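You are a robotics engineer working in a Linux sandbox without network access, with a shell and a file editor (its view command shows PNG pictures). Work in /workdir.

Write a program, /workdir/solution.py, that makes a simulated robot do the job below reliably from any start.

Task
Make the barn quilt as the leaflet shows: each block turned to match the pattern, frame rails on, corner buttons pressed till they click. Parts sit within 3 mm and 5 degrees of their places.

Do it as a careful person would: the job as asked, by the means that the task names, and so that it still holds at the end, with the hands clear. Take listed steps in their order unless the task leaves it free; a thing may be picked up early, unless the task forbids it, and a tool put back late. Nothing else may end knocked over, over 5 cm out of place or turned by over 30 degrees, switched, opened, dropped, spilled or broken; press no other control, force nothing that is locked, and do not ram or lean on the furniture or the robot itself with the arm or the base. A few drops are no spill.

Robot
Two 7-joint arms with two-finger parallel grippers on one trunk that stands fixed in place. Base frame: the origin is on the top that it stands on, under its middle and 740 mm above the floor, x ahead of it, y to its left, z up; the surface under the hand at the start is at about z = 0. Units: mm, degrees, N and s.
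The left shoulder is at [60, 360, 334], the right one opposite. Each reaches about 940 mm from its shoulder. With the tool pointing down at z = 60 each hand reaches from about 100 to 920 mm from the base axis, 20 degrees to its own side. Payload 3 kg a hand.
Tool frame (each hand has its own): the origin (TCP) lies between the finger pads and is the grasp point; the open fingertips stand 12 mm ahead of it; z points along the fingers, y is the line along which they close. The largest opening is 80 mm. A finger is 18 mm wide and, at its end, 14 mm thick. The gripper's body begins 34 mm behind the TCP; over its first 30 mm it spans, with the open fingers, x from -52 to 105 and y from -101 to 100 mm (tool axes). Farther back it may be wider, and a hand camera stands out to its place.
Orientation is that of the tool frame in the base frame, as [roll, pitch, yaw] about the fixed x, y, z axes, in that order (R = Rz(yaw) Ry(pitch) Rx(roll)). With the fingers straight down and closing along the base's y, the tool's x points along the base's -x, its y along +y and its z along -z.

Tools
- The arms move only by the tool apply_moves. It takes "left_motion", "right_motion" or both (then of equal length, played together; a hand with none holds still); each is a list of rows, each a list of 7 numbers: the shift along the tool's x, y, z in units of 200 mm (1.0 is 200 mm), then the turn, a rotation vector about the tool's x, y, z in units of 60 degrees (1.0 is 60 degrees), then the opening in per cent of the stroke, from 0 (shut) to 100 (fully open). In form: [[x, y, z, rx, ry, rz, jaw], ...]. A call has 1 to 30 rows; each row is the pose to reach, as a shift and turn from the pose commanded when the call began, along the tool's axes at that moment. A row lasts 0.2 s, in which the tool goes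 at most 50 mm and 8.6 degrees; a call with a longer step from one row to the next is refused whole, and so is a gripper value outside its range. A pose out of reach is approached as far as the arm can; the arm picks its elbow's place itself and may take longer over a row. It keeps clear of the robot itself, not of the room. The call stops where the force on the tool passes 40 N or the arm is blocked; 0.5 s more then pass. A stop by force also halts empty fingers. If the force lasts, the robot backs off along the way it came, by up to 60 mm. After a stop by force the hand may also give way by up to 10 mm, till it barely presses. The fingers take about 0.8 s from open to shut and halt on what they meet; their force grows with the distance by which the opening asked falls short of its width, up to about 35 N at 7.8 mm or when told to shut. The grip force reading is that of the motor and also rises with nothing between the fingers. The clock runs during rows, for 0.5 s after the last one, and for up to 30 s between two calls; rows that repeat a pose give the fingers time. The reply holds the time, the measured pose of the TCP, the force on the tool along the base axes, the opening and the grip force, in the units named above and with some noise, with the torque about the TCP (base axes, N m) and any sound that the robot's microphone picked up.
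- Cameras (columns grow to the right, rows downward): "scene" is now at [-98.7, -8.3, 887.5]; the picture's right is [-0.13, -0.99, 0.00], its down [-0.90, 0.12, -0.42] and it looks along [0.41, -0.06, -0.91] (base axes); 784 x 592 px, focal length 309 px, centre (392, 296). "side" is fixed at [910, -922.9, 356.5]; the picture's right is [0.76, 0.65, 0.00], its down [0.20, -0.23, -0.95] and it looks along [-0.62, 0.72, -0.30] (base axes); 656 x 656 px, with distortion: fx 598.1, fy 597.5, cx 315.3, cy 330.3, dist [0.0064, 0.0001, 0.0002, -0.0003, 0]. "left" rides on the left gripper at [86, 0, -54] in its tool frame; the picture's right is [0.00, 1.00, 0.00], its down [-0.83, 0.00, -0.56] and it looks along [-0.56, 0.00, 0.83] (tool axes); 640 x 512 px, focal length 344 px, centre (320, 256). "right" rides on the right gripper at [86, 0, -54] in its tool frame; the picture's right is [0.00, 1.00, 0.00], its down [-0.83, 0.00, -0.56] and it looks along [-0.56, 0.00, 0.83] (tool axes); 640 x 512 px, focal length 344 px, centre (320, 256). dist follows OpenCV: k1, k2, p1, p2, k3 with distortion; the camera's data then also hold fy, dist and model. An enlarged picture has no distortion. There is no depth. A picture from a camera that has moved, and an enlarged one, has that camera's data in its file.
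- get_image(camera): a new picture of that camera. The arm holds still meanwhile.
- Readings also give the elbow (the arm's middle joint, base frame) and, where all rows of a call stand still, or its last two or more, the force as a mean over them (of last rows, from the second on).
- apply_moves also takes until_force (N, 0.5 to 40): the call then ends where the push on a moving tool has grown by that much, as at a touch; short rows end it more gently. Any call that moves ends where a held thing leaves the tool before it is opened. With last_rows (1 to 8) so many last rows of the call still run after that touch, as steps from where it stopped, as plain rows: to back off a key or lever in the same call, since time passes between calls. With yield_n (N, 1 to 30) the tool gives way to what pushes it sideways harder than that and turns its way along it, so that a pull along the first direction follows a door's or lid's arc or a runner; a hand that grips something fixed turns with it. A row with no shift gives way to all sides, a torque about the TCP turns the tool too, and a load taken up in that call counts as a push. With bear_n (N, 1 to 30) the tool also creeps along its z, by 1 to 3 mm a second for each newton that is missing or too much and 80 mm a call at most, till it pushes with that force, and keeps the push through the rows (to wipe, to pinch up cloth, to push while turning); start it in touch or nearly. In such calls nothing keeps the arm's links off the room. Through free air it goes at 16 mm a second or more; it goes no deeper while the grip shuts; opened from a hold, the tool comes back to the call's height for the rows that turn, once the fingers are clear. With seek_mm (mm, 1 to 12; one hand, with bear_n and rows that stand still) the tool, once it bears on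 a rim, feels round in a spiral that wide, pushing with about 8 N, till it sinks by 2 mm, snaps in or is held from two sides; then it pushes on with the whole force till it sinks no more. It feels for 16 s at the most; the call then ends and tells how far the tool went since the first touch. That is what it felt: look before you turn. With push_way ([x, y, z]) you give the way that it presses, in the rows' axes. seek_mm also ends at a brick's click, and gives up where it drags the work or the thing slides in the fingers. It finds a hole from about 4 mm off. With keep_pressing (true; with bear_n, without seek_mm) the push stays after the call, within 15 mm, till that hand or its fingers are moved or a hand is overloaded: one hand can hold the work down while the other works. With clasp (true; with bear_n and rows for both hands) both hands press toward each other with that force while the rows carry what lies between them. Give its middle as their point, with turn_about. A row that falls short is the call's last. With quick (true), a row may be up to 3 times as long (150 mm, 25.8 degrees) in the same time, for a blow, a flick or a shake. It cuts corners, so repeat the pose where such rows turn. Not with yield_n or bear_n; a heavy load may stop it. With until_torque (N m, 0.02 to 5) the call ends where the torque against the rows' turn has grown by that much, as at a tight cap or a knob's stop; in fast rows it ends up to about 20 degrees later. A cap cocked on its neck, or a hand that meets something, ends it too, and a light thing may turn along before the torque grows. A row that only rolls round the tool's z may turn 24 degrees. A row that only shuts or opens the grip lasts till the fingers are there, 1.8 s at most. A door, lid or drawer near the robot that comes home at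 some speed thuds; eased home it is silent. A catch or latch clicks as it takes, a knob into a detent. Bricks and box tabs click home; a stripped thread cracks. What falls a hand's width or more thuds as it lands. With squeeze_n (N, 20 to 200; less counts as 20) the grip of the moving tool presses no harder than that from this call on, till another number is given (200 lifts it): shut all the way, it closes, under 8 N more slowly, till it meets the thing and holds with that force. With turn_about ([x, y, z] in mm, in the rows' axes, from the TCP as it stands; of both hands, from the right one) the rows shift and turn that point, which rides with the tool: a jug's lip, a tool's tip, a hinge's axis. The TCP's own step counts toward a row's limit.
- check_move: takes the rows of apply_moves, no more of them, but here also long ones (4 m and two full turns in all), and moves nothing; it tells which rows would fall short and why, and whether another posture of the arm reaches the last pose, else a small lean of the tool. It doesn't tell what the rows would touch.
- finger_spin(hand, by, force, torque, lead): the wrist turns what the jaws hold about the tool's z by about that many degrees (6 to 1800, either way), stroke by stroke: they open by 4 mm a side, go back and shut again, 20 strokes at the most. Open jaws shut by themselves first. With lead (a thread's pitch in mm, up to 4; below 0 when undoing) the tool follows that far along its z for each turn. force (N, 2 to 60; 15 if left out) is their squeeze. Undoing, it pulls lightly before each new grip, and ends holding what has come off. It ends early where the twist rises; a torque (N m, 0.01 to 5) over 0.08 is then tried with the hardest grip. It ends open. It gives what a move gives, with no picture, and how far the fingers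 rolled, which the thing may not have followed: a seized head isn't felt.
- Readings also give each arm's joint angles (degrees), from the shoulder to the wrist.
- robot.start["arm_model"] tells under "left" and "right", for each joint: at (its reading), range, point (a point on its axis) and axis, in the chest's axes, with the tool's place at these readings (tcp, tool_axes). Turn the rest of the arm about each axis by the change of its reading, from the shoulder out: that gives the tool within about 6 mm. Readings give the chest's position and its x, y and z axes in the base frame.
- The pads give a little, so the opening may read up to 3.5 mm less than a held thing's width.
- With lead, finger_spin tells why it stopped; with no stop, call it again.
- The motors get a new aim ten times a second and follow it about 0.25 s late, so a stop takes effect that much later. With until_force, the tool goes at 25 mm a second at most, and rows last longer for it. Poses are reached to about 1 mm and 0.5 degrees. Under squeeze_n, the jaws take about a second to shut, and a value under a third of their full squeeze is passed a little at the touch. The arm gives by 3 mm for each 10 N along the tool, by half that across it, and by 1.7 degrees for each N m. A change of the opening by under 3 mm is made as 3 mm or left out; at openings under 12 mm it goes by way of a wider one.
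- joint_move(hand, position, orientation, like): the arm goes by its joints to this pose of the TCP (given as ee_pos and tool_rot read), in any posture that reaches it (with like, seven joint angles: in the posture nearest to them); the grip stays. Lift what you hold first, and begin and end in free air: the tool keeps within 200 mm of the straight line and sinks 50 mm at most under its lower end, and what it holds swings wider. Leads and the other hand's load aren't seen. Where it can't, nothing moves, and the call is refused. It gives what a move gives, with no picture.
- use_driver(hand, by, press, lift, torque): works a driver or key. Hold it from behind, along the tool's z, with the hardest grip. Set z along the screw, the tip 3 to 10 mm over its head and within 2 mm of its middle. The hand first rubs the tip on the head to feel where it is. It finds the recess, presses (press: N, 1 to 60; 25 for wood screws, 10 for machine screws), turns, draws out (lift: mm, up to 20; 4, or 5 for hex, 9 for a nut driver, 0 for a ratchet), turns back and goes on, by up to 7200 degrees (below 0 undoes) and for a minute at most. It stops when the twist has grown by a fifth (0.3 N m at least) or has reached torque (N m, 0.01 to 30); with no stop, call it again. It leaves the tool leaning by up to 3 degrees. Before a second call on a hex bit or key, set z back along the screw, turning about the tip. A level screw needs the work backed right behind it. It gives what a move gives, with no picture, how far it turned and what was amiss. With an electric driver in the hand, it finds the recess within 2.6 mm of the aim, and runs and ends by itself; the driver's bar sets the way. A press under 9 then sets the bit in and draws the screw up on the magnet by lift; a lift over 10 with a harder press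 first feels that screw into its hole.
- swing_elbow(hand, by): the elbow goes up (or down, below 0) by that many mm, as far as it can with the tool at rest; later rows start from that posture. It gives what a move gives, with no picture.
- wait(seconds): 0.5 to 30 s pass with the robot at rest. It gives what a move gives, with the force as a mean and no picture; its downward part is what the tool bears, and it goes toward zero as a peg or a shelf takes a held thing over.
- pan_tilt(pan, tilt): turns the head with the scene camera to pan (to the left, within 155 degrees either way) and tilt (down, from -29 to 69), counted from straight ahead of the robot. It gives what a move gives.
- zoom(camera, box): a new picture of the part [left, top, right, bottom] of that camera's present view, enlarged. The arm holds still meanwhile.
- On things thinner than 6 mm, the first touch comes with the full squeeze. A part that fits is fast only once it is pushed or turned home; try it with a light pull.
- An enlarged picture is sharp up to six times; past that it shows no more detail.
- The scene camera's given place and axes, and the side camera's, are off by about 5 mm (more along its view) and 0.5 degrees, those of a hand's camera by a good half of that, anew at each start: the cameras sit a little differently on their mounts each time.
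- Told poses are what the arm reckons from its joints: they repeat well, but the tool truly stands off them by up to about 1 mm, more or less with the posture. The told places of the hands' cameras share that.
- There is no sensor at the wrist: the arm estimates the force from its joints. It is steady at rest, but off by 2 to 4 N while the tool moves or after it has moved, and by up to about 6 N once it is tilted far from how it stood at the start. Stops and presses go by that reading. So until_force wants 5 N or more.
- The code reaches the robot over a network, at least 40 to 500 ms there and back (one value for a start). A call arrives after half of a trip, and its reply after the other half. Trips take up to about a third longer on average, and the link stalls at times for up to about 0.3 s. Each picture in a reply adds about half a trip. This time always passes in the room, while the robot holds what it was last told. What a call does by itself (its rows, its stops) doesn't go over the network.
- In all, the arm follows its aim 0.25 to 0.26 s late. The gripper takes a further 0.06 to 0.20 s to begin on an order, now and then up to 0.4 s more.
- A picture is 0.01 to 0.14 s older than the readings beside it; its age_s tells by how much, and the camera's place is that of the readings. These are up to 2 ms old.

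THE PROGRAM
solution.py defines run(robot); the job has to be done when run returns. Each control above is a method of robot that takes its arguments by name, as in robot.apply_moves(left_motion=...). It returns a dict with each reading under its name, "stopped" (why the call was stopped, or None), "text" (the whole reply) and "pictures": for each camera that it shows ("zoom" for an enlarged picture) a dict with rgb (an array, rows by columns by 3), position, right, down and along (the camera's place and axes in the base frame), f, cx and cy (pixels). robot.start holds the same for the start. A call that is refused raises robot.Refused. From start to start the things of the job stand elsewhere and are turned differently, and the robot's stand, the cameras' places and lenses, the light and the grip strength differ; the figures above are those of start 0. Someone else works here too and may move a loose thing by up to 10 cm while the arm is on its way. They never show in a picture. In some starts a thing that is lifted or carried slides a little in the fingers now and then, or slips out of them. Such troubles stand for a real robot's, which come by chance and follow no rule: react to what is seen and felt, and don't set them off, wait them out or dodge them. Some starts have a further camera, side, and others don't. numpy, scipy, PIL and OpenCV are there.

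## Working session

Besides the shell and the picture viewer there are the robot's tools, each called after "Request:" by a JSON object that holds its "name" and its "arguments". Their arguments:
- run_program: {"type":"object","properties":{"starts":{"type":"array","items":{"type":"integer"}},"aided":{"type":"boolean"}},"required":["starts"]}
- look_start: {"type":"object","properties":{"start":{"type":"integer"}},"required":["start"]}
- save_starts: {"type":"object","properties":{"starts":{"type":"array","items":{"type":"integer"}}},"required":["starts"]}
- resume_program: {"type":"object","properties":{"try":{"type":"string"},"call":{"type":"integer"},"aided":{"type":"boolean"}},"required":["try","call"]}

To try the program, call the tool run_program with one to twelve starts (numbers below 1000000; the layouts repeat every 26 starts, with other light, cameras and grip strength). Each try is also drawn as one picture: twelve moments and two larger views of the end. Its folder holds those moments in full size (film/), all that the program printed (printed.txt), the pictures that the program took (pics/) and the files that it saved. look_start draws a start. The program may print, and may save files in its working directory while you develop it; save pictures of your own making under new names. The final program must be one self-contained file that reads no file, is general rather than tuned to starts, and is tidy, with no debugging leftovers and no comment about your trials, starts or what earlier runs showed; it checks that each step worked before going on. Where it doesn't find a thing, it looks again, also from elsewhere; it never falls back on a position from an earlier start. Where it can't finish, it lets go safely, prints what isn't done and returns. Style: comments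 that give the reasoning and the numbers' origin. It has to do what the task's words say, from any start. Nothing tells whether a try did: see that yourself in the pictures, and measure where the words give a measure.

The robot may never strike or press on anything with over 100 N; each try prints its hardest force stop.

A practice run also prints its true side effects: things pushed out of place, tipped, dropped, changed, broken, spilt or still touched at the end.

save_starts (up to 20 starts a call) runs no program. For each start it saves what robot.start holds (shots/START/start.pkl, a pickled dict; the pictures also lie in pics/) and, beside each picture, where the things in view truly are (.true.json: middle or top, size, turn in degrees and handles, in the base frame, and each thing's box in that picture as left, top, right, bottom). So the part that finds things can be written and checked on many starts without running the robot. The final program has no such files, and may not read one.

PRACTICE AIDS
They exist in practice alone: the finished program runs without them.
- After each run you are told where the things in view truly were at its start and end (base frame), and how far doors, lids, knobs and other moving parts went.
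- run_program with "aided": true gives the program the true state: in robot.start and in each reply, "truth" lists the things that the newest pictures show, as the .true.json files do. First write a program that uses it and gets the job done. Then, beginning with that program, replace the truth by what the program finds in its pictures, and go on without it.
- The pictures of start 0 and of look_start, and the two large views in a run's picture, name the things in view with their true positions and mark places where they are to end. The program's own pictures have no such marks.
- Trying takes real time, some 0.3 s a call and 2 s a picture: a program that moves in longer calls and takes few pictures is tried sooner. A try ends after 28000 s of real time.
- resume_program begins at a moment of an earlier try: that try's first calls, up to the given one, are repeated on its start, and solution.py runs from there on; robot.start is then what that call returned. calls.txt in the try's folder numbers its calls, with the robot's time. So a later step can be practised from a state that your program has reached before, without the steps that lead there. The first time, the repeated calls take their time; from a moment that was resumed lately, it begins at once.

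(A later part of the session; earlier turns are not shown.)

View /workdir/start0/pics/000_side.png

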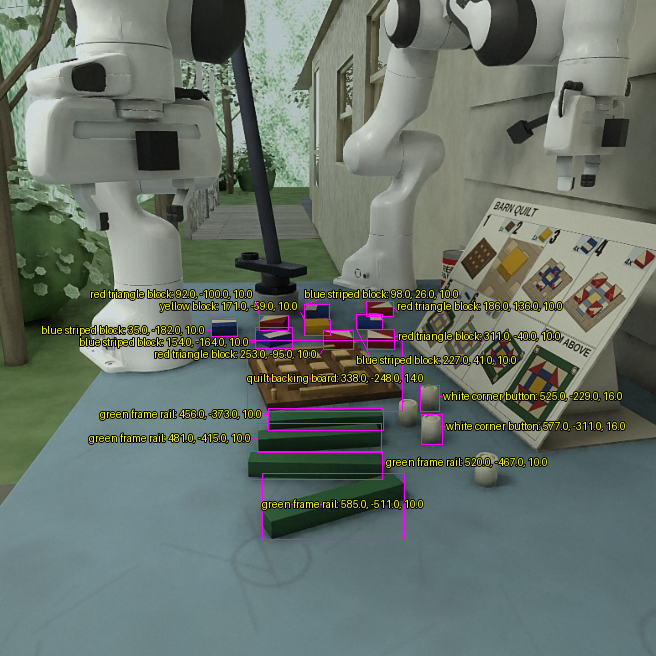

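View /workdir/start0/pics/000_scene.png

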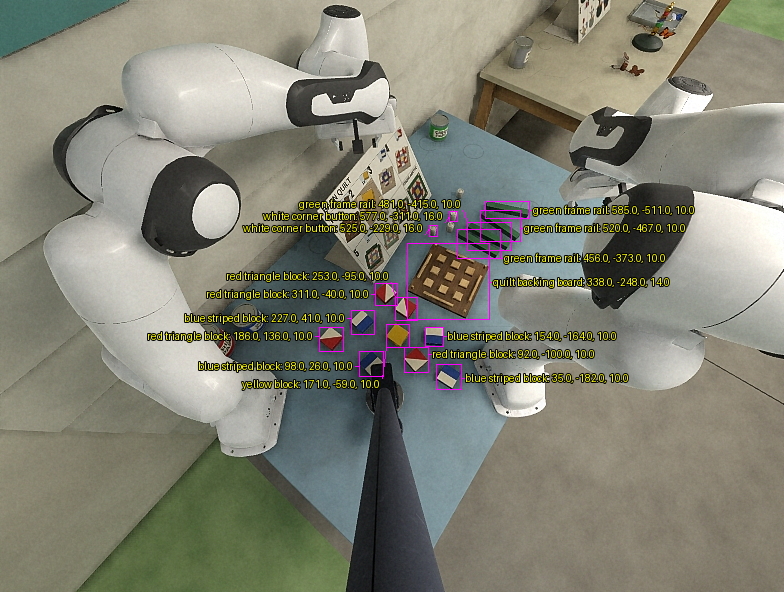

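```bash
cd /workdir; cat > /tmp/t5.py <<'EOF'
exec(open('/workdir/dev/sim.py').read().split("if __name__")[0])
np.set_printoptions(precision=2,linewidth=220,suppress=True)
def fwd(h,q):
    F=link_frames(h,q);W=F[...,5,:3,3];az=turn(2,q[...,0])[...,:2,0];return ((W[...,:2]-SHOULDERS[h])*az).sum(-1)
for i in (0,1,3):
    f=Fake(i,0,None);job=Job(f);rig=job.rig;room=room_of(i);job.map=Map(room)
    print('layout',i,'table yaw',yaw_of(room.table),'wall dist',{h:int(room.half[0]-(np.r_[SHOULDERS[h],0]-room.table[:3,3])@room.table[:3,0]) for h in SHOULDERS},'eye',room.eye)
    spots = apply(room.table, lattice(np.linspace(-0.7, 0.6, 12), np.linspace(-0.8, 0.8, 20), [0]) * [*room.half, 0])
    rays = room.eye + np.linspace(0.1, 1, 20)[:, None] * (spots - room.eye)[:, None]
    columns = spots[:, None] + lattice([0], [0], (300, 400, 500, 600))
    for hand in ('left',) if i<3 else SHOULDERS:
        m=job.motion(hand);res=[]
        for q2,q4,q6 in [(-55,-150,95),(-10,-125,115),(-30,-150,120),(-35,-165,130),(-20,-90,70),(-25,-120,95),(-10,-50,50),(0,-30,50),(-45,-135,90)]:
            for az in range(-150,151,25):
                q=np.array([az,q2,0,q4,0,q6,0.]);c=m.in_free_air(q).min()
                if c>10:
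                    balls=ball_centres(link_frames(hand,q))
                    res.append(((ball_gaps(rays, balls, BALL_RADIUS).min(1) < 0).mean(),(ball_gaps(columns, balls, BALL_RADIUS).min(1) < 100).mean(),q,int(c),int(fwd(hand,q))))
        res.sort(key=lambda r:r[0]+r[1])
        near=[r for r in res if (r[2][0]<20 or i==3)]
        print(hand,'start',np.int32(rig.posture(hand)))
        for r in res[:2]+near[:7]: print('  ',round(r[0],2),round(r[1],2),np.int32(r[2]),*r[3:])
EOF
python /tmp/t5.py
```

```text
Traceback (most recent call last):
  File "/tmp/t5.py", line 7, in <module>
    print('layout',i,'table yaw',yaw_of(room.table),'wall dist',{h:int(room.half[0]-(np.r_[SHOULDERS[h],0]-room.table[:3,3])@room.table[:3,0]) for h in SHOULDERS},'eye',room.eye)
                                                                                                                                                                         ^^^^^^^^
AttributeError: 'Room' object has no attribute 'eye'
```

```bash
cd /workdir; sed -i 's/room=room_of(i);job.map/room=room_of(i);room.eye=np.array([-98.7,-8.3,887.5]);job.map/' /tmp/t5.py; python /tmp/t5.py; cat dev/fake.py
```

```text
layout 0 table yaw 44.5 wall dist {'left': 262, 'right': 767} eye [-98.7  -8.3 887.5]
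left start [-33  22   0 -91   0 114 -78]
   0.01 0.05 [125   0   0 -30   0  50   0] 104 203
   0.01 0.05 [-50 -10   0 -50   0  50   0] 101 210
   0.01 0.05 [-50 -10   0 -50   0  50   0] 101 210
   0.01 0.06 [-75 -10   0 -50   0  50   0] 110 210
   0.01 0.06 [-100  -10    0  -50    0   50    0] 48 210
   0.01 0.06 [-25 -10   0 -50   0  50   0] 23 210
   0.01 0.07 [-150  -20    0  -90    0   70    0] 61 302
   0.01 0.07 [-150  -10    0  -50    0   50    0] 98 210
   0.01 0.08 [-75 -20   0 -90   0  70   0] 110 302
layout 1 table yaw 45.5 wall dist {'left': 261, 'right': 774} eye [-98.7  -8.3 887.5]
left start [ -37    5   -5 -113    0  118  -87]
   0.01 0.05 [125   0   0 -30   0  50   0] 97 203
   0.01 0.05 [150   0   0 -30   0  50   0] 140 203
   0.01 0.06 [-75 -10   0 -50   0  50   0] 109 210
   0.01 0.06 [-50 -10   0 -50   0  50   0] 99 210
   0.01 0.06 [-100  -10    0  -50    0   50    0] 48 210
   0.01 0.06 [-25 -10   0 -50   0  50   0] 28 210
   0.01 0.07 [-150  -20    0  -90    0   70    0] 61 302
   0.01 0.07 [-150  -10    0  -50    0   50    0] 98 210
   0.01 0.08 [-75 -20   0 -90   0  70   0] 109 302
layout 3 table yaw 0.0 wall dist {'left': 692, 'right': 692} eye [-98.7  -8.3 887.5]
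left start [-23  26  -8 -84   3 110 -77]
   0.03 0.1 [-75 -10   0 -50   0  50   0] 158 210
   0.04 0.1 [125   0   0 -30   0  50   0] 220 203
   0.03 0.1 [-75 -10   0 -50   0  50   0] 158 210
   0.04 0.1 [125   0   0 -30   0  50   0] 220 203
   0.04 0.1 [150   0   0 -30   0  50   0] 210 203
   0.04 0.1 [ 100  -10    0 -125    0  115    0] 255 409
   0.04 0.1 [ 125  -10    0 -125    0  115    0] 228 409
   0.04 0.1 [-100  -10    0  -50    0   50    0] 48 210
   0.03 0.1 [-50 -10   0 -50   0  50   0] 220 210
right start [ -23  -26    0 -144    0  118   21]
   0.09 0.12 [-150    0    0  -30    0   50    0] 223 203
   0.1 0.12 [-150  -10    0 -125    0  115    0] 249 409
   0.09 0.12 [-150    0    0  -30    0   50    0] 223 203
   0.1 0.12 [-150  -10    0 -125    0  115    0] 249 409
   0.1 0.12 [-150  -10    0  -50    0   50    0] 223 210
   0.1 0.12 [-125  -10    0  -50    0   50    0] 223 210
   0.1 0.12 [  0 -10   0 -50   0  50   0] 211 210
   0.1 0.12 [ 25 -10   0 -50   0  50   0] 209 210
   0.1 0.12 [-125  -10    0 -125    0  115    0] 270 409
# kinematic stand-in for the robot with a flat-shaded renderer (development only)
from scipy.spatial import ConvexHull
import time as _t
class FakeRefused(Exception): pass
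def _faces(P):
    h=ConvexHull(P);out={}
    for e,s in zip(h.equations,h.simplices): out.setdefault(tuple(np.round(e,3)),set()).update(s)
    return [(np.array(e[:3]),P[list(v)]) for e,v in out.items()]
_FC={}
def faces(P):
    k=P.tobytes()
    if k not in _FC:_FC[k]=_faces(P)
    return _FC[k]
class Fake:
    Refused=FakeRefused
    def __init__(s,i,seed=0,trouble=None):
        s.start=pickle.load(open(f'/workdir/shots/{i}/start.pkl','rb'));s.room,s.board,s.parts=layout(i,seed);s.rng=rng=np.random.default_rng(seed*100+i)
        s.q=postures(s.start);s.w={h:80. for h in s.q};s.held={h:None for h in s.q};s.t=0;s.head=s.start['pictures']['scene'];s.log=[];s.calls=0;s.pics=0;s.trouble=trouble;s.minclear=(99,None)
        s.err={h:nudge(np.r_[rng.normal(0,1.7,3),rng.normal(0,.003,3)]) for h in s.q};s.err['scene']=nudge(np.r_[rng.normal(0,3,3),rng.normal(0,.004,3)])
        v=View(s.head,Camera());s.tab=np.median(v.rgb[v.labels==TABLE],0);s.hue=v.camera.table_hue;s.last=None
    def col(s,c,g): a,b=HUES[c,:2]+s.hue;return np.clip(np.array([np.exp(a),1,np.exp(b)])*(g+6)-6,0,255)
    def reading(s,stopped=None,text=''):
        s.calls+=1;r={'stopped':stopped,'text':text,'time_s':s.t}
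        for h,q in s.q.items():
            T=tool_at(h,q);r.update({h+'_ee_pos':T[:3,3].round(1).tolist(),h+'_tool_rot':Rotation.from_matrix(T[:3,:3]).as_euler('xyz',degrees=True).round(1).tolist(),h+'_width':s.w[h],h+'_joint angles':((q-ZEROS[h])*SIGNS[h]).tolist(),h+'_contact_force':[0,0,0]})
        return r
    def solids(s,without=None): return [apply(s.board.T,P) for P in s.board.solids()]*(without is not s.board)+[p.corners() for p in s.parts if p is not without]
    def hit(s,h,T):
        """how deep the hand or its load is in the ground"""
        th=s.held[h] and s.held[h][0];P=apply(T,np.r_[finger_points(s.w[h]),HAND_UNDERSIDE]);deep=-P[:,2].min()
        if th is not None and th is not s.board:
            U=T@s.held[h][1];pl=s.place_of(th.kind,U,2.2)
            if U[2,3]<-.3 or pl and U[2,3]<11.7: return 1
            if not pl: P=np.r_[P,apply(U,th.kind._rim(0,-.5)),apply(U,th.kind.top*[1,1,0])]
        P=P[P[:,2]<46]
        for S in s.solids(th) if len(P) else []:
            lo,hi=S.min(0),S.max(0);Q=P[((P>lo)&(P<hi)).all(1)]
            for x in Q:
                if cv2.pointPolygonTest(footprint(S),(float(x[0]),float(x[1])),True)>.3: deep=max(deep,hi[2]-x[2])
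        return deep
    def place_of(s,kind,U,tol):
        for pl in s.board.open_places(kind):
            G=kind.nearest_turn(s.board.T@pl.on_board,U)
            if np.abs((apply(G,kind.corners)-apply(U,kind.corners))[:,:2]).max()<tol: return pl
    def watch(s,h):
        m=Motion(h,s.room,s.q[OTHER[h]],[]);c=m.gaps(s.q[h],finger_points(s.w[h])).min()
        if c<s.minclear[0] and s.t>8: s.minclear=(round(float(c),1),round(s.t),why(m,s.q[h],finger_points(s.w[h])),[f.name for f in traceback.extract_stack()[-6:-1]],np.int32(s.q[h]).tolist(),np.int32(s.q[OTHER[h]]).tolist())
    def setq(s,h,q):
        s.q[h]=q
        if s.held[h]:
            th,G=s.held[h];th.T=tool_at(h,q)@G
            if th is s.board:
                th.T=levelled(th.T)
                if any(overlap(p.corners(),apply(th.T,SLAB))>0 for p in s.parts): s.log.append('board shoves a part')
    def jaw(s,h,w):
        T=tool_at(h,s.q[h])
        if s.held[h]:
            if w<s.w[h]+1: return
            s.drop(h)
        if w<s.w[h]:
            for p in s.parts:
                L=inverse(T)@p.T;c=apply(L,p.kind.corners);tip=apply(inverse(p.T),apply(T,finger_points(0)))
                if tip[:,2].min()<p.kind.height-2 and c[:,0].min()<0<c[:,0].max() and abs(L[1,3])<s.w[h]/2 and w<2*p.kind.half[1] and np.abs(apply(inverse(p.T),T[None,:3,3])[0,:2]).max()<p.kind.half[0]+5:
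                    d=0 if p.kind.round else wrap(heading(T)-yaw_of(p.T),90);p.T=p.T@turn(2,d);L=inverse(T)@p.T;L[1,3]=0
                    s.held[h]=(p,L);s.w[h]=2*p.kind.half[1]-.6;return
            b=inverse(s.board.T)@T
            if apply(T,finger_points(0))[:,2].min()<22 and np.abs(b[:2,3]).max()<60 and w<26: s.held[h]=(s.board,inverse(b));s.w[h]=25.4;return
        s.w[h]=w
    def drop(s,h):
        th=s.held[h][0];s.held[h]=None
        if th is s.board: return
        pl=s.place_of(th.kind,th.T,2.2) if th.T[2,3]<33 else None
        if pl:
            G=th.kind.nearest_turn(s.board.T@pl.on_board,th.T);s.log.append(round(float(np.abs((apply(G,th.kind.corners)-th.corners())[:,:2]).max()),1));pl.filled=True;s.parts.remove(th)
        else:
            z=max([S[:,2].max() for S in s.solids(th) if overlap(S,th.corners())>0],default=0)
            if th.T[2,3]-z>3 or z: s.log.append(f'fell {th.kind.name} {th.T[2,3]:.0f}->{z:.0f}')
            th.T=levelled(th.T,z)
    def poses(s,kw):
        h=[h for h in s.q if h+'_motion' in kw][0];rows=np.array(kw[h+'_motion']);assert 1<=len(rows)<=30 and rows[:,6].min()>=0 and rows[:,6].max()<=100
        T0=tool_at(h,s.q[h]);return h,T0,[T0@nudge(r[:6]*ROW_UNITS) for r in rows],rows[:,6]*.8
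    def ik(s,h,q,T):
        for k in range(3):
            q,ok=reach(h,q[None],(T@nudge(step_of(inverse(tool_at(h,q))@T)*(k>0)))[None],8,LOWEST-2,HIGHEST+2);q=q[0]
            if not ok[0] or np.linalg.norm(tool_at(h,q)[:3,3]-T[:3,3])<.25: break
        return q,ok[0]
    def apply_moves(s,until_force=None,bear_n=None,seek_mm=None,push_way=None,**kw):
        if seek_mm: s.log.append('seek');return s.reading()
        h,A,P,W=s.poses(kw);s.t+=.7
        for a,b in zip([A]+P,P):
            if np.linalg.norm(a[:3,3]-b[:3,3])>50 or angle_between(a,b)>8.6: raise FakeRefused('step')
        for T,w in zip(P,W):
            d=np.linalg.norm(T[:3,3]-A[:3,3]);s.t+=max(.2,d/25 if until_force else 0)
            if len(P)==1 or abs(w-s.w[h])>1 and not s.held[h]: s.jaw(h,w)
            if s.trouble and s.trouble(s,h): return s.reading('the held thing left the tool')
            for U in between(A,T,1.0 if until_force else 10):
                if s.hit(h,U)>0 and s.hit(h,U)>s.hit(h,A):
                    if not until_force: s.log.append(f'CRASH t={s.t:.0f}')
                    q,_=s.ik(h,s.q[h],A);s.setq(h,q);return s.reading('force','heard: snap')
                A=U
            q,ok=s.ik(h,s.q[h],T)
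            if not ok: s.log.append('short');return s.reading()
            s.setq(h,q)
            if d>8: s.watch(h)
        return s.reading()
    def check_move(s,**kw):
        h,A,P,W=s.poses(kw);q=s.q[h]
        for k,T in enumerate(P):
            for U in between(A,T):
                q,ok=reach(h,q[None],U[None],8,LOWEST-2,HIGHEST+2);q=q[0]
                if not ok[0]: return {'text':f'would fall short: row {k+1} ('}
            A=T
        return {'text':'every row is in reach'}
    def joint_move(s,hand,position,orientation,like):
        q=np.array(like)*SIGNS[hand]+ZEROS[hand];q0=s.q[hand];Q=q0+np.linspace(0,1,12)[:,None]*(q-q0);P=tool_at(hand,Q)[:,:3,3]
        if P[:,2].min()<min(P[0,2],P[-1,2])-50: raise FakeRefused('sinks')
        for x in Q:
            s.setq(hand,x);s.watch(hand)
            if s.hit(hand,tool_at(hand,x))>0: s.log.append('CRASH jm')
        s.t+=1.2+np.abs(q-q0).max()/60;return s.reading()
    def wait(s,seconds): s.t+=seconds+.2;return s.reading()
    def pan_tilt(s,pan,tilt):
        p=s.head;R=turn(2,pan-np.degrees(np.arctan2(p['along'][1],p['along'][0])))[:3,:3];s.head=dict(p,**{k:R@p[k] for k in('right','down','along')});return s.reading()
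    def get_image(s,camera):
        if camera=='scene' and s.t<2: return {'pictures':{camera:s.head}}
        if camera=='scene': return {'pictures':{camera:s.render(s.head,camera,(592,784))}}
        C=tool_at(camera,s.q[camera])@CAMERA
        return {'pictures':{camera:s.render(dict(position=C[:3,3],right=C[:3,0],down=C[:3,1],along=C[:3,2],f=344.,cx=320.,cy=256.),camera,(512,640))}}
    def zoom(s,camera,box):
        p=s.head;k=784/(box[2]-box[0]);assert box[0]>=0 and box[1]>=0 and box[2]<=784 and box[3]<=592
        return {'pictures':{'zoom':s.render(dict(p,f=p['f']*k,cx=(p['cx']-box[0])*k,cy=(p['cy']-box[1])*k),'scene',(592,784))}}
    def render(s,p,name,shape):
        s.pics+=1;s.t+=.3;T=pose(p['position'],Rotation.from_matrix(np.c_[p['right'],p['down'],p['along']]).as_matrix())@s.err[name];eye=T[:3,3]
        im=np.zeros((shape[0]*2,shape[1]*2,3),np.uint8);im[:]=s.col(WHITE,120);c=np.array([p['cx'],p['cy']])*2-.5
        def poly(P,col):
            L=(P-eye)@T[:3,:3];f=L[:,2]>8
            if not f.any(): return
            if not f.all():
                a,b=L[f][:,None],L[~f][None];L=np.r_[L[f],(a+(b-a)*((a[...,2:]-8)/(a[...,2:]-b[...,2:]))).reshape(-1,3)]
            u=c+2*p['f']*L[:,:2]/L[:,2:];hull=cv2.convexHull(np.float32(u))
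            if np.abs(u).max()>4000:
                a,hull=cv2.intersectConvexConvex(hull,np.float32([[-9,-9],[1600,-9],[1600,1300],[-9,1300]]))
                if hull is None or a<=0: return
            cv2.fillConvexPoly(im,np.int32(hull*16),[float(x) for x in col],shift=4)
        def solid(U,P,cl,g,side=.72):
            for n,F in faces(P):
                n=U[:3,:3]@n;F=apply(U,F)
                if n@(eye-F[0])>0: poly(F,s.col(cl,g*(1 if n[2]>.6 else side)))
        poly(np.c_[s.room.area(),np.zeros(4)],s.tab);poly(apply(s.room.leaflet,LEAFLET_SOLID),s.col(WHITE,200))
        solid(s.board.T,SLAB,WOOD,70);items=[]
        G={YELLOW:150,RED:40,BLUE:70,GREEN:75,WHITE:190}
        def part(k,U):
            solid(U,k.corners,k.colour,G[k.colour])
            if k.patch is not None: poly(apply(U,k.patch),s.col(WHITE,190))
        for pl in s.board.places:
            U=s.board.T@pl.on_board
            if pl.filled: items.append((U,lambda k=pl.kind,U=U:part(k,U)))
            else: items.append((U,lambda k=pl.kind,U=U:(solid(U,np.r_[PEGS[k],PEGS[k][PEGS[k][:,2]<PEGS[k][:,2].max()]*[1,1,0]],WOOD,135,.6))))
        items+=[(q.T,lambda q=q:part(q.kind,q.T)) for q in s.parts]
        for U,f in sorted(items,key=lambda it:(it[0][2,3]>13,-np.linalg.norm(it[0][:2,3]-eye[:2]))): f()
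        poly(circle(50,0,42),(30,30,32));poly(PLATE_MIDDLE+lattice(*[(-1,1)]*3)*PLATE_HALF,(30,30,32));poly(np.r_[POLE_FOOT+circle(18,0),POLE_FOOT+circle(18,0)+780*POLE_AXIS],(30,30,32))
        for h,q in s.q.items():
            F=link_frames(h,q)
            for b,r,l in zip(ball_centres(F),BALL_RADIUS,BALL_LINK):
                d=b-eye
                if (h!=name or l<5) and np.linalg.norm(d)>1.2*r: poly(b+circle(r,0,sides=12)[:,:2]@np.linalg.svd(d[None])[2][1:],s.col(WHITE,200))
            for sd in (1,-1): poly(apply(F[8],(lattice((-9,9),(0,14),(-8,-4 if s.held[h] else 12))+[0,s.w[h]/2,0])*[1,sd,1]),(30,30,32))
        im=cv2.resize(im,shape[::-1],interpolation=cv2.INTER_AREA);s.last=im;return dict(p,rgb=im)
```

```bash
cd /workdir; cat dev/f.sh dev/calls.py; grep -v -E "miss|held counts|press|share|down" runs/012_start27/log.txt | cut -c1-150 | head -40; python dev/calls.py 012_start27 135-175 | cut -c1-260
```

```text
f () 
{ 
    awk -F'[][]' -v a=$2 -v b=$3 '$2>=a && $2<=b' runs/$1/log.txt | sed -E 's/([0-9]\.[0-9]{2})[0-9]+/\1/g; s/stopped in row [0-9]+ \(right hand\): //; s/"the force on the tool changed.*//' | cut -c1-170
}
import pickle,sys,numpy as np
np.set_printoptions(suppress=True,precision=1,linewidth=200,legacy='1.25')
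L=pickle.load(open(f'/workdir/runs/{sys.argv[1]}/calls.pkl','rb'))
for rng in sys.argv[2:]:
  a,b=(rng.split('-')*2)[:2]
  for k in range(int(a),min(int(b)+1,len(L))):
    n,kw,r=L[k]
    if isinstance(r,str): print(k,n,'REFUSED',r[:200]);continue
    h=kw.get('hand') or ('left' if 'left_motion' in kw else 'right')
    if n=='wait': continue
    if n in('get_image','zoom'):
        print(k,n,kw.get('camera'));continue
    if n=='check_move': print(k,n,r['text'][:300].replace('\n',' '));continue
    q=np.array(r[h+'_joint angles'])*([1,1,1,-1,1,-1,1] if h=='right' else [-1,1,-1,-1,-1,-1,-1])+[0,0,0,0,0,180,45 if h=='right' else -45]
    ex=[l for l in r['text'].split('\n') if not l.startswith(('left','right','chest','head','time_s'))]
    like=np.int32(np.array(kw['like'])*([1,1,1,-1,1,-1,1] if h=='right' else [-1,1,-1,-1,-1,-1,-1])+[0,0,0,0,0,180,45 if h=='right' else -45]) if 'like' in kw else len(kw.get(h+'_motion',[]))
    print(k,n[:5],h[0],like,r['time_s'],r[h+'_ee_pos'],np.int32(r[h+'_tool_rot']),np.int32(q),'w',r[h+'_width'],'F',r[h+'_contact_force'],' | '.join(ex)[:170])
[0] DROPS []
[6] 9 s: the left arm did not come to its posture
[61] 91 s: a yellow block is in place
[86] 127 s: a blue striped block is in place
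[113] 169 s: a blue striped block is in place
[139] 210 s: a blue striped block is in place
[164] worth 0.892487701350571 0.8381351706213122 [(0.94, 1)]
[164] stray blue striped block (array([  29.2, -187.3,   -0.3]), 0.5381263871597232, 135.88555820839073)
[167] REFUSED joint_move it found no way there; nothing moved
[168] REFUSED joint_move it found no way there; nothing moved
[170] REFUSED joint_move it found no way there; nothing moved
[170] 259 s: the robot refused: it found no way there; nothing moved
[172] REFUSED joint_move it found no way there; nothing moved
[174] REFUSED joint_move it found no way there; nothing moved
[175] REFUSED joint_move it found no way there; nothing moved
[175] 262 s: the robot refused: it found no way there; nothing moved
[177] REFUSED joint_move it found no way there; nothing moved
[178] REFUSED joint_move it found no way there; nothing moved
[180] REFUSED joint_move it found no way there; nothing moved
[180] 267 s: the robot refused: it found no way there; nothing moved
[181] REFUSED joint_move it found no way there; nothing moved
[182] REFUSED joint_move it found no way there; nothing moved
[184] REFUSED joint_move it found no way there; nothing moved
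[184] 271 s: the robot refused: it found no way there; nothing moved
[185] REFUSED joint_move it found no way there; nothing moved
[186] REFUSED joint_move it found no way there; nothing moved
[187] REFUSED joint_move it found no way there; nothing moved
[187] 271 s: the robot refused: it found no way there; nothing moved
[188] REFUSED joint_move it found no way there; nothing moved
[189] REFUSED joint_move it found no way there; nothing moved
[191] REFUSED joint_move it found no way there; nothing moved
[191] 277 s: the robot refused: it found no way there; nothing moved
[195] REFUSED joint_move it found no way there; nothing moved
[197] REFUSED joint_move it found no way there; nothing moved
[199] REFUSED joint_move it found no way there; nothing moved
[199] 289 s: the robot refused: it found no way there; nothing moved
[200] REFUSED joint_move it found no way there; nothing moved
[202] REFUSED joint_move it found no way there; nothing moved
[203] REFUSED joint_move it found no way there; nothing moved
[203] 295 s: the robot refused: it found no way there; nothing moved
135 apply r 23 206.5 [412.8, -226.7, 47.0] [-179  -29 -129] [  52   21  -25 -141   -4  134   24] w 0.0 F [-1.7, 0.1, 0.5] stopped in row 21 (right hand): the force on the tool changed by as much as was asked; the commanded pose now lies on the row's line, as f
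136 apply r 1 207.4 [411.5, -227.1, 66.5] [-179  -29 -129] [  53   18  -26 -141   -6  131   25] w 0.0 F [-2.2, 1.3, -1.2] 
137 apply r 3 208.7 [411.8, -226.5, 136.9] [-178  -29 -129] [  54    6  -27 -142  -11  120   28] w 0.0 F [-1.0, 0.9, -0.1] 
139 get_image right
140 joint r [  54   -7   23 -167   28  109   53] 213.7 [28.6, -186.5, 127.6] [-179  -51 -134] [  54   -7   23 -167   28  109   53] w 0.0 F [-2.9, 2.7, -1.1] 
142 get_image right
143 apply r 1 217.7 [28.9, -186.4, 127.5] [-179  -51 -134] [  54   -7   23 -167   28  109   53] w 69.3 F [-3.0, 2.7, -1.2] 
144 apply r 2 218.8 [28.8, -186.9, 56.9] [-179  -52 -134] [  53   11   22 -165   25  125   52] w 69.3 F [-2.6, 1.3, -1.4] 
146 get_image right
147 check_move every row is in reach
148 apply r 8 223.0 [29.6, -187.4, 32.1] [ 179  -51 -134] [  54   17   21 -163   24  131   52] w 69.3 F [-1.2, 1.9, -1.5] stopped in row 8 (right hand): the force on the tool changed by as much as was asked; the commanded pose now lies on the row's line, as fa
149 apply r 3 224.2 [29.3, -187.8, 124.0] [ 179  -51 -134] [  52   -7   24 -167   28  110   52] w 69.3 F [-1.9, 2.5, -1.0] 
150 apply r 1 225.6 [29.3, -187.7, 123.8] [ 179  -51 -134] [  52   -7   24 -167   28  110   52] w 30.2 F [-2.1, 2.6, -1.0] 
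151 joint r [  44  -15   22 -169  -36  144   37] 229.0 [222.0, -110.1, 133.1] [-162  -20  -77] [  43  -15   24 -169  -36  144   37] w 30.2 F [-1.8, 1.8, -0.9] 
152 joint r [  35  -22   21 -170 -101  178   22] 231.4 [195.5, -64.4, 171.0] [-158  -25   -3] [  37  -22   19 -170 -102  177   22] w 30.2 F [-0.9, 0.2, 0.8] 
153 joint r [  75  -28   13 -171 -161  208   17] 233.6 [29.7, -185.6, 175.3] [-179  -10   99] [  72  -29   14 -171 -159  208   13] w 30.2 F [0.3, 0.1, 1.3] 
155 get_image right
156 joint r [ 114  -30    3 -171 -116  185   19] 237.7 [-163.9, -133.5, 217.8] [-153  -26   75] [ 113  -30    4 -171 -117  186   21] w 30.2 F [0.3, -2.2, 0.8] 
157 joint r [ 156  -33   -8 -171  -73  163   25] 239.7 [-272.4, -201.8, 249.7] [-143   -9   52] [ 152  -33   -4 -171  -70  165   23] w 30.2 F [-0.4, -1.1, 0.2] 
158 joint r [ 154  -32  -34 -171  -34  110   36] 241.8 [-20.9, -168.7, 166.1] [-179  -29  -20] [ 150  -31  -28 -172  -32  112   34] w 30.2 F [-0.3, 1.1, -0.1] 
160 get_image right
161 joint r [  97  -47    0 -171  -28  112   35] 246.3 [103.5, -107.8, 259.5] [-158  -17  -62] [  95  -47    2 -171  -27  112   34] w 30.2 F [-1.3, 1.2, -0.7] 
162 joint r [  73  -23   10 -168   16  115   55] 248.2 [57.3, -140.6, 166.2] [-179  -30 -120] [  73  -23   10 -168   16  115   55] w 30.2 F [-1.3, 2.1, -0.7] 
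164 get_image right
165 joint r [  12  -14   72 -170   -2  117   58] 256.1 [136.5, -232.0, 108.9] [-146  -41 -125] [  13  -13   71 -170   -4  117   59] w 30.2 F [-3.1, 4.2, -0.7] 
166 joint r [ -16   16   80 -170  -26  118   79] 257.8 [105.3, -247.0, 76.6] [-158  -45 -128] [ -15   15   80 -170  -25  119   78] w 30.2 F [-1.1, 3.5, -2.1] 
167 joint_move REFUSED it found no way there; nothing moved
168 joint_move REFUSED it found no way there; nothing moved
169 joint r [ -23   22   82 -170  -30  119   83] 259.2 [97.2, -235.3, 74.4] [-164  -43 -128] [ -22   22   82 -170  -29  120   83] w 30.2 F [-2.1, 1.9, -1.5] 
170 joint_move REFUSED it found no way there; nothing moved
171 apply r 3 260.7 [98.0, -234.4, 144.4] [-164  -43 -128] [ -51   39  111 -171  -30   99   88] w 30.2 F [-2.6, 2.2, -1.9] 
172 joint_move REFUSED it found no way there; nothing moved
173 joint r [ -48   42  100 -170  -39  109   94] 262.2 [104.2, -201.3, 116.7] [-172  -35 -130] [ -48   42  100 -170  -38  109   93] w 30.2 F [-2.5, 1.9, -1.1] 
174 joint_move REFUSED it found no way there; nothing moved
175 joint_move REFUSED it found no way there; nothing moved
```

```bash
cd /workdir; cat > /tmp/t6.py <<'EOF'
exec(open('/workdir/dev/real.py').read())
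R=Run('012_start27')
print(R.L[148][2]['text'])
print(np.round(np.array(R.L[148][1]['right_motion'])[[0,-1]]*np.r_[200,200,200,60,60,60,1],1),len(R.L[148][1]['right_motion']))
T=R.tool(148)
P=apply(T,hand_points(69));o=np.argsort(P[:,2])[:14];print(np.round(np.c_[P[o],hand_points(69)[o]]))
for t in R.truth(146): print(t['name'],t['centre'],t['yaw'])
for t in R.truth(162+2): print(t['name'],t['centre'],t['yaw'])
EOF
python /tmp/t6.py; cat dev/show.py; ls runs/012_start27 runs/012_start27/film | head -40
```

```text
time_s: 223.0
left_ee_pos: [-225.3, 767.2, 364.6]
left_tool_rot: [-180.0, 0.2, -100.2]
left_contact_force: [2.8, -1.7, 0.7]
left_moment: [0.29, 0.39, 0.08]
left_width: 30.0
left_grip_force: 0.0
left_joint angles: [-119.6, -10.1, -5.2, 125.1, -0.9, 64.8, -44.5]
left_elbow: [40.9, 379.0, 660.0]
right_ee_pos: [29.6, -187.4, 32.1]
right_tool_rot: [179.6, -51.9, -134.0]
right_contact_force: [-1.2, 1.9, -1.5]
right_moment: [-0.33, -0.21, 0.28]
right_width: 69.3
right_grip_force: 0.1
right_joint angles: [54.0, 17.9, 21.7, 163.9, 24.6, 48.4, 7.0]
right_elbow: [135.0, -204.0, 611.0]
right joints allow a turn about the tool's z of: [120.0, -280.0]
chest position: [-0.1, -0.0, 333.9]
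chest axes: [[1.0, 0.0, 0.0], [0.0, 1.0, 0.0], [0.0, 0.0, 1.0]]
head pan, tilt: [-20.2, 65.9]
stopped in row 8 (right hand): the force on the tool changed by as much as was asked; the commanded pose now lies on the row's line, as far along as the tool got
[[ -3.   -0.1   2.2   0.   -0.   -0.   86.2]
 [-23.9  -0.8  17.6   0.1  -0.3  -0.1  86.2]] 8
[[  88. -153.   16.  -53.  -18.  -41.]
 [  75. -141.   16.  -53.    0.  -41.]
 [  62. -128.   16.  -53.   18.  -41.]
 [  62. -224.   17.   -9.  -48.   12.]
 [  57. -219.   17.   -9.  -42.   12.]
 [  52. -214.   17.   -9.  -34.   12.]
 [   2. -166.   18.   -9.   34.   12.]
 [  -3. -161.   18.   -9.   42.   12.]
 [  -8. -156.   18.   -9.   48.   12.]
 [  66. -220.   22.   -9.  -48.    4.]
 [  61. -215.   22.   -9.  -42.    4.]
 [  56. -210.   22.   -9.  -34.    4.]
 [   7. -162.   23.   -9.   34.    4.]
 [   2. -157.   23.   -9.   42.    4.]]
quilt backing board [367.0, -204.0, 14.0] -39.0
yellow block [367.0, -204.0, 22.0] -129.0
blue striped block [406.0, -235.0, 22.0] 51.0
blue striped block [335.0, -243.0, 22.0] -39.0
blue striped block [398.0, -165.0, 22.0] 141.0
blue striped block [30.0, -187.0, 10.0] -134.0
red triangle block [168.0, 98.0, 10.0] 141.0
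red triangle block [79.0, -96.0, 10.0] -63.0
red triangle block [212.0, -132.0, 10.0] -147.0
red triangle block [260.0, -49.0, 10.0] 28.0
green frame rail [379.0, -422.0, 10.0] 62.0
green frame rail [486.0, -407.0, 10.0] 46.0
green frame rail [488.0, -470.0, 10.0] 50.0
green frame rail [556.0, -545.0, 10.0] 35.0
white corner button [491.0, -285.0, 16.0] -34.0
white corner button [600.0, -252.0, 16.0] -36.0
quilt backing board [367.0, -204.0, 14.0] -39.0
yellow block [367.0, -204.0, 22.0] -129.0
blue striped block [406.0, -235.0, 22.0] 51.0
blue striped block [335.0, -243.0, 22.0] -39.0
blue striped block [398.0, -165.0, 22.0] 141.0
blue striped block [30.0, -187.0, 10.0] -134.0
red triangle block [168.0, 98.0, 10.0] 141.0
red triangle block [79.0, -96.0, 10.0] -63.0
red triangle block [212.0, -132.0, 10.0] -147.0
red triangle block [260.0, -49.0, 10.0] 28.0
green frame rail [379.0, -422.0, 10.0] 62.0
green frame rail [486.0, -407.0, 10.0] 46.0
green frame rail [488.0, -470.0, 10.0] 50.0
green frame rail [556.0, -545.0, 10.0] 35.0
white corner button [491.0, -285.0, 16.0] -34.0
white corner button [600.0, -252.0, 16.0] -36.0
exec(open('/workdir/dev/real.py').read())
R=Run(sys.argv[1]);ims=[]
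for i in sys.argv[3:]:
    i=max(R.pics(0,int(i)));im=R.pic(i)['rgb'][:,:,::-1].copy();cv2.putText(im,str(i),(5,25),0,.8,(0,255,255),2);ims.append(im)
c=min(3,len(ims));sheet(ims,c,'/tmp/o.png',float(sys.argv[2]))
runs/012_start27:
calls.pkl
calls.txt
film
film.png
log.txt
pics
printed.txt
snap148.pkl
snap170.pkl
snap175.pkl
snap180.pkl
snap184.pkl
snap187.pkl
snap191.pkl
snap199.pkl
snap203.pkl
snap208.pkl
snap211.pkl
snap214.pkl
snap217.pkl
snap222.pkl
snap227.pkl
snap230.pkl
snap234.pkl
snap237.pkl
snap240.pkl
snap243.pkl
snap6.pkl
solution.py

runs/012_start27/film:
00_0s.png
01_19s.png
02_34s.png
03_61s.png
04_82s.png
05_109s.png
06_133s.png
07_168s.png
```

```bash
cd /workdir; python dev/show.py 012_start27 0.8 146 155 160 164
```

```text
(no output)
```

View /tmp/o.png

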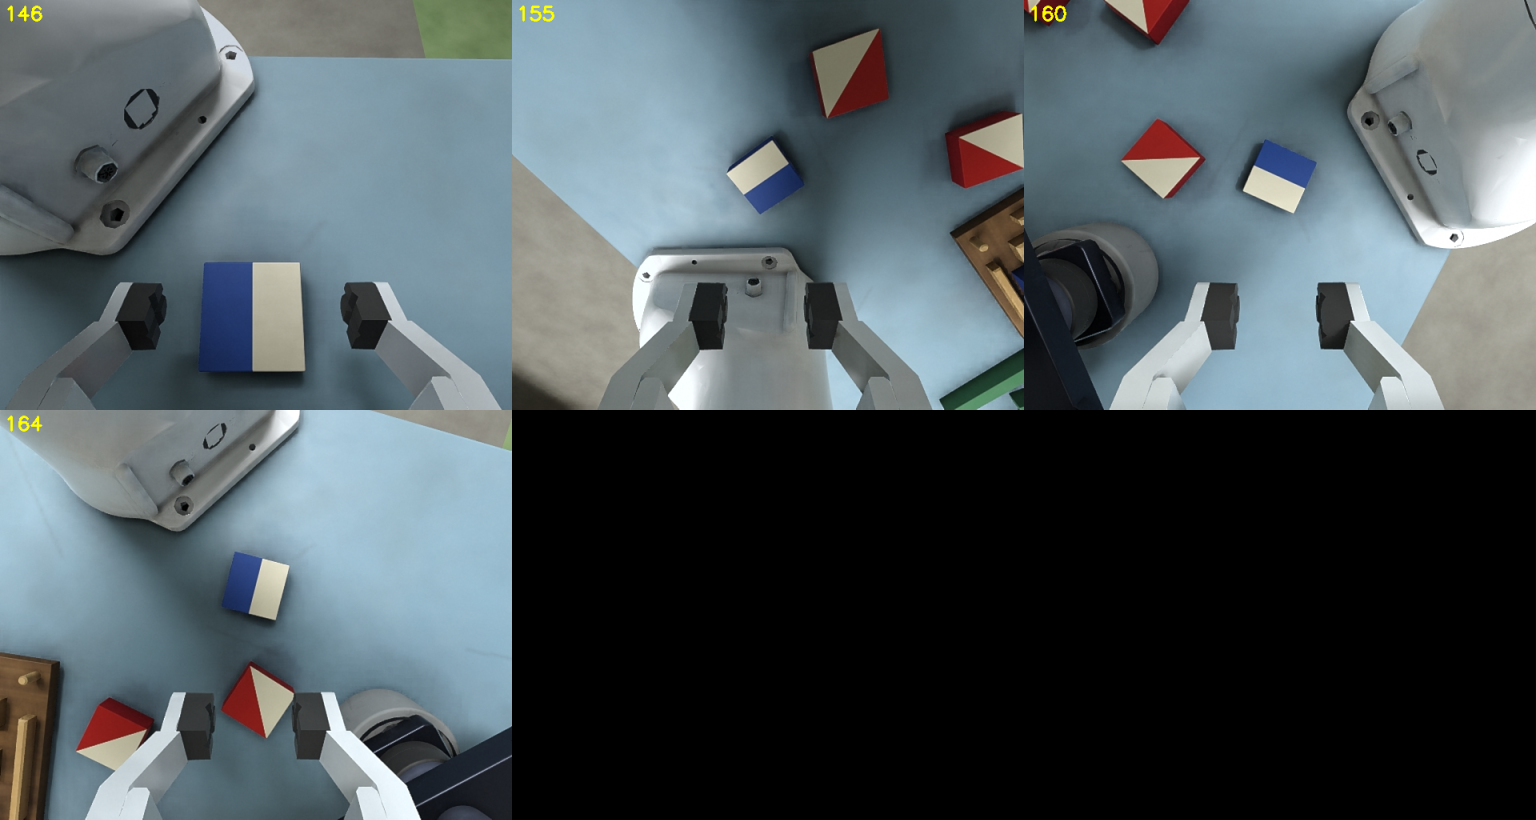

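```bash
cd /workdir; cat > /tmp/t7.py <<'EOF'
exec(open('/workdir/dev/real.py').read())
np.set_printoptions(precision=0,linewidth=220,suppress=True)
R=Run('012_start27');seen=set()
def feats(h,q):
    F=link_frames(h,q);B=ball_centres(F);w=B[WRIST];at=SHOULDERS[h]
    keep=outside(np.linalg.norm(w[:,:2]-at,axis=-1)-BASE_RADIUS,w[:,2]-BASE_TOP)-KEPT_OFF
    sh=ball_gaps(w,B[SHOULDER],BALL_RADIUS[SHOULDER])-BALL_RADIUS[WRIST]-12
    fp=apply(F[8],finger_points(30));fb=ball_gaps(fp,BASE_CENTRES,BASE_RADII)-3
    return int(keep.min()),int(keep.argmin()),int(sh.min()),int(sh.argmin()),int(fb.min()),int(np.linalg.norm(fp[:,:2]-at,axis=1).min()),np.int32(F[8,:3,3]).tolist(),np.int32(F[4,:3,3]).tolist()
for k in range(165,245):
    n,kw,r=R.L[k]
    if n=='joint_move':
        h=kw['hand'];q=np.array(kw['like'])*SIGNS[h]+ZEROS[h];p=postures(R.reading(k-1))[h];key=tuple(np.int32(q/5))+(isinstance(r,str),)
        if key in seen: continue
        seen.add(key)
        path=[feats(h,p+s*(q-p)) for s in np.linspace(0,1,9)]
        print(k,'REF' if isinstance(r,str) else 'ok ',np.int32(q).tolist(),*feats(h,q),'path',min(f[0] for f in path),min(f[2] for f in path))
EOF
python /tmp/t7.py
```

```text
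165 ok  [12, -14, 72, -170, -2, 117, 58] 42 16 39 5 62 128 [136, -232, 109] [-12, -295, 645] path 42 39
166 ok  [-16, 16, 80, -170, -26, 118, 79] 16 5 20 5 41 107 [105, -247, 76] [179, -310, 633] path 16 19
167 REF [-45, 45, 89, -170, -47, 120, 99] 46 5 48 0 103 169 [106, -170, 92] [277, -465, 553] path 15 21
168 REF [-30, 30, 84, -170, -36, 119, 88] 19 5 36 5 59 125 [94, -217, 76] [245, -374, 602] path 15 21
169 ok  [-23, 22, 82, -170, -30, 119, 83] 15 5 26 5 47 113 [97, -235, 74] [214, -337, 621] path 15 21
173 ok  [-48, 42, 100, -170, -39, 109, 94] 49 10 47 0 79 142 [104, -201, 116] [254, -458, 577] path 38 27
175 REF [-47, 44, 94, -170, -43, 114, 96] 50 5 47 0 90 156 [105, -185, 104] [266, -461, 566] path 49 47
176 ok  [-34, 47, 100, -170, -40, 116, 97] 67 10 48 0 117 179 [42, -154, 125] [289, -420, 558] path 49 47
178 REF [-40, 46, 95, -170, -43, 118, 98] 61 5 48 0 110 175 [75, -159, 109] [284, -442, 556] path 61 48
179 ok  [-37, 46, 98, -170, -41, 117, 97] 64 10 48 0 113 177 [59, -156, 117] [286, -431, 558] path 64 48
181 REF [-26, 41, 92, -170, -45, 118, 98] 42 5 48 0 92 160 [51, -176, 93] [283, -379, 571] path 42 47
182 REF [-32, 43, 95, -170, -43, 118, 97] 55 5 47 0 103 168 [54, -166, 104] [284, -404, 566] path 55 47
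183 ok  [-34, 45, 96, -170, -42, 118, 97] 61 10 47 0 108 173 [56, -161, 111] [284, -416, 564] path 61 47
185 REF [-44, 60, 97, -170, -47, 119, 97] 91 10 49 0 158 219 [60, -115, 147] [310, -490, 497] path 62 48
186 REF [-39, 52, 97, -170, -44, 119, 97] 75 10 48 0 132 196 [55, -137, 127] [300, -452, 534] path 62 48
187 REF [-37, 48, 97, -170, -42, 119, 97] 68 10 48 0 120 184 [55, -149, 118] [292, -433, 551] path 62 48
188 REF [-23, 46, 93, -170, -43, 120, 97] 61 5 48 0 99 178 [17, -160, 106] [299, -374, 555] path 61 48
189 REF [-29, 45, 95, -170, -42, 119, 97] 62 5 48 0 107 176 [36, -159, 108] [291, -395, 561] path 62 48
190 ok  [-31, 44, 96, -170, -42, 119, 97] 62 5 48 0 110 175 [46, -159, 109] [287, -404, 564] path 62 48
192 ok  [-26, 6, 81, -122, -36, 84, 97] 325 5 217 5 393 413 [399, -92, 309] [138, -307, 646] path 62 48
193 ok  [-21, -31, 67, -74, -31, 50, 99] 595 5 234 5 615 314 [250, -69, 728] [-39, -237, 620] path 325 218
194 ok  [-33, 8, 78, -122, -40, 84, 100] 324 5 223 5 401 422 [450, -154, 307] [155, -325, 644] path 324 223
196 ok  [-37, 26, 81, -146, -43, 102, 99] 157 5 136 5 238 302 [315, -174, 131] [228, -385, 612] path 157 136
198 ok  [-41, 34, 85, -158, -44, 112, 98] 85 5 102 5 158 224 [213, -174, 93] [252, -420, 590] path 85 102
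200 REF [-47, 47, 88, -171, -54, 121, -77] 59 8 44 0 107 174 [111, -167, 88] [280, -476, 544] path 32 44
201 ok  [-44, 40, 86, -165, -48, 117, 9] 45 18 77 0 115 181 [163, -173, 84] [265, -444, 573] path 45 77
203 REF [-45, 43, 87, -168, -51, 119, -33] 33 18 61 0 106 172 [137, -170, 85] [273, -460, 559] path 32 61
206 ok  [-53, 48, 98, -168, -47, 112, -34] 47 18 60 0 112 175 [141, -168, 118] [261, -493, 553] path 47 53
208 REF [-49, 48, 93, -169, -50, 116, -55] 46 18 52 0 107 173 [127, -167, 101] [273, -485, 546] path 45 52
209 REF [-56, 56, 93, -170, -47, 117, -60] 55 18 50 0 128 191 [119, -145, 124] [273, -530, 513] path 47 50
210 REF [-54, 52, 95, -169, -47, 114, -47] 49 18 55 0 119 181 [130, -157, 119] [270, -513, 531] path 47 55
211 REF [-53, 50, 96, -168, -47, 112, -40] 48 18 58 0 115 178 [135, -163, 118] [267, -504, 540] path 47 58
212 REF [-47, 42, 95, -170, -51, 110, -53] 34 18 47 0 81 146 [133, -203, 97] [260, -458, 572] path 34 47
213 REF [-50, 45, 96, -169, -49, 110, -43] 38 18 54 0 95 159 [136, -186, 106] [263, -476, 561] path 38 54
214 REF [-51, 47, 97, -169, -48, 111, -38] 42 18 58 0 103 166 [138, -177, 111] [264, -485, 555] path 42 58
215 REF [-63, 41, 95, -169, -51, 119, -59] 58 18 53 0 116 182 [186, -191, 96] [225, -505, 575] path 47 53
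216 REF [-57, 45, 96, -169, -49, 115, -46] 49 18 57 0 113 177 [164, -178, 106] [245, -501, 562] path 47 57
217 REF [-55, 47, 96, -168, -48, 113, -40] 47 18 59 0 112 176 [153, -173, 112] [255, -498, 555] path 47 59
218 ok  [-42, 15, 76, -149, -43, 165, -54] 256 0 168 0 372 429 [418, -44, 162] [191, -372, 632] path 47 61
220 ok  [-44, 31, 82, -160, -49, 142, -65] 152 18 106 0 227 294 [249, -95, 89] [242, -427, 596] path 152 106
222 REF [-46, 40, 85, -165, -52, 131, -71] 102 18 75 0 161 231 [173, -128, 83] [263, -453, 571] path 102 75
223 ok  [-39, 37, 87, -162, -50, 136, -74] 145 18 95 0 212 281 [179, -78, 97] [262, -419, 583] path 145 95
225 REF [-43, 42, 87, -166, -52, 129, -75] 101 18 70 0 156 225 [145, -125, 89] [273, -447, 565] path 101 70
226 ok  [-41, 39, 87, -164, -51, 133, -75] 123 18 82 0 183 253 [162, -102, 92] [268, -432, 574] path 123 82
228 REF [-45, 57, 87, -169, -53, 126, -75] 87 18 56 0 160 224 [92, -109, 115] [306, -493, 501] path 87 56
229 REF [-43, 48, 87, -167, -52, 129, -75] 103 18 69 0 168 235 [126, -106, 101] [289, -464, 541] path 103 69
230 REF [-42, 43, 87, -165, -51, 131, -75] 112 18 75 0 175 243 [144, -104, 96] [278, -448, 559] path 112 75
231 ok  [-62, 42, 88, -164, -52, 126, -77] 115 8 83 0 171 239 [241, -170, 92] [230, -512, 566] path 115 82
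233 REF [-54, 45, 88, -167, -53, 123, -77] 86 8 64 0 137 206 [175, -161, 88] [257, -498, 554] path 86 64
234 REF [-58, 44, 88, -166, -53, 124, -76] 100 8 74 0 154 222 [208, -163, 90] [245, -507, 559] path 100 74
235 REF [-67, 44, 88, -167, -53, 121, -77] 79 8 65 0 129 197 [215, -204, 85] [221, -534, 558] path 79 65
237 REF [-63, 43, 88, -165, -53, 124, -76] 106 8 79 0 160 229 [235, -179, 90] [230, -520, 562] path 106 79
238 REF [-56, 53, 88, -165, -53, 125, -77] 114 18 76 0 178 244 [181, -119, 109] [270, -525, 521] path 114 76
239 REF [-59, 48, 88, -164, -53, 125, -77] 116 18 80 0 173 241 [212, -143, 99] [251, -521, 543] path 115 80
240 REF [-61, 45, 88, -164, -53, 125, -76] 116 8 82 0 172 240 [227, -156, 95] [242, -518, 553] path 115 82
241 REF [-84, 40, 88, -165, -53, 124, -77] 98 8 75 0 152 221 [282, -262, 85] [160, -559, 572] path 98 75
242 REF [-73, 41, 88, -165, -53, 125, -77] 107 8 79 0 161 230 [267, -215, 89] [198, -541, 567] path 107 79
243 REF [-68, 42, 88, -164, -53, 125, -76] 111 8 82 0 166 235 [255, -192, 90] [216, -529, 565] path 111 82
244 ok  [-76, 17, 63, -118, -3, 135, 0] 437 0 277 0 529 559 [647, -501, 285] [161, -468, 624] path 115 84
```

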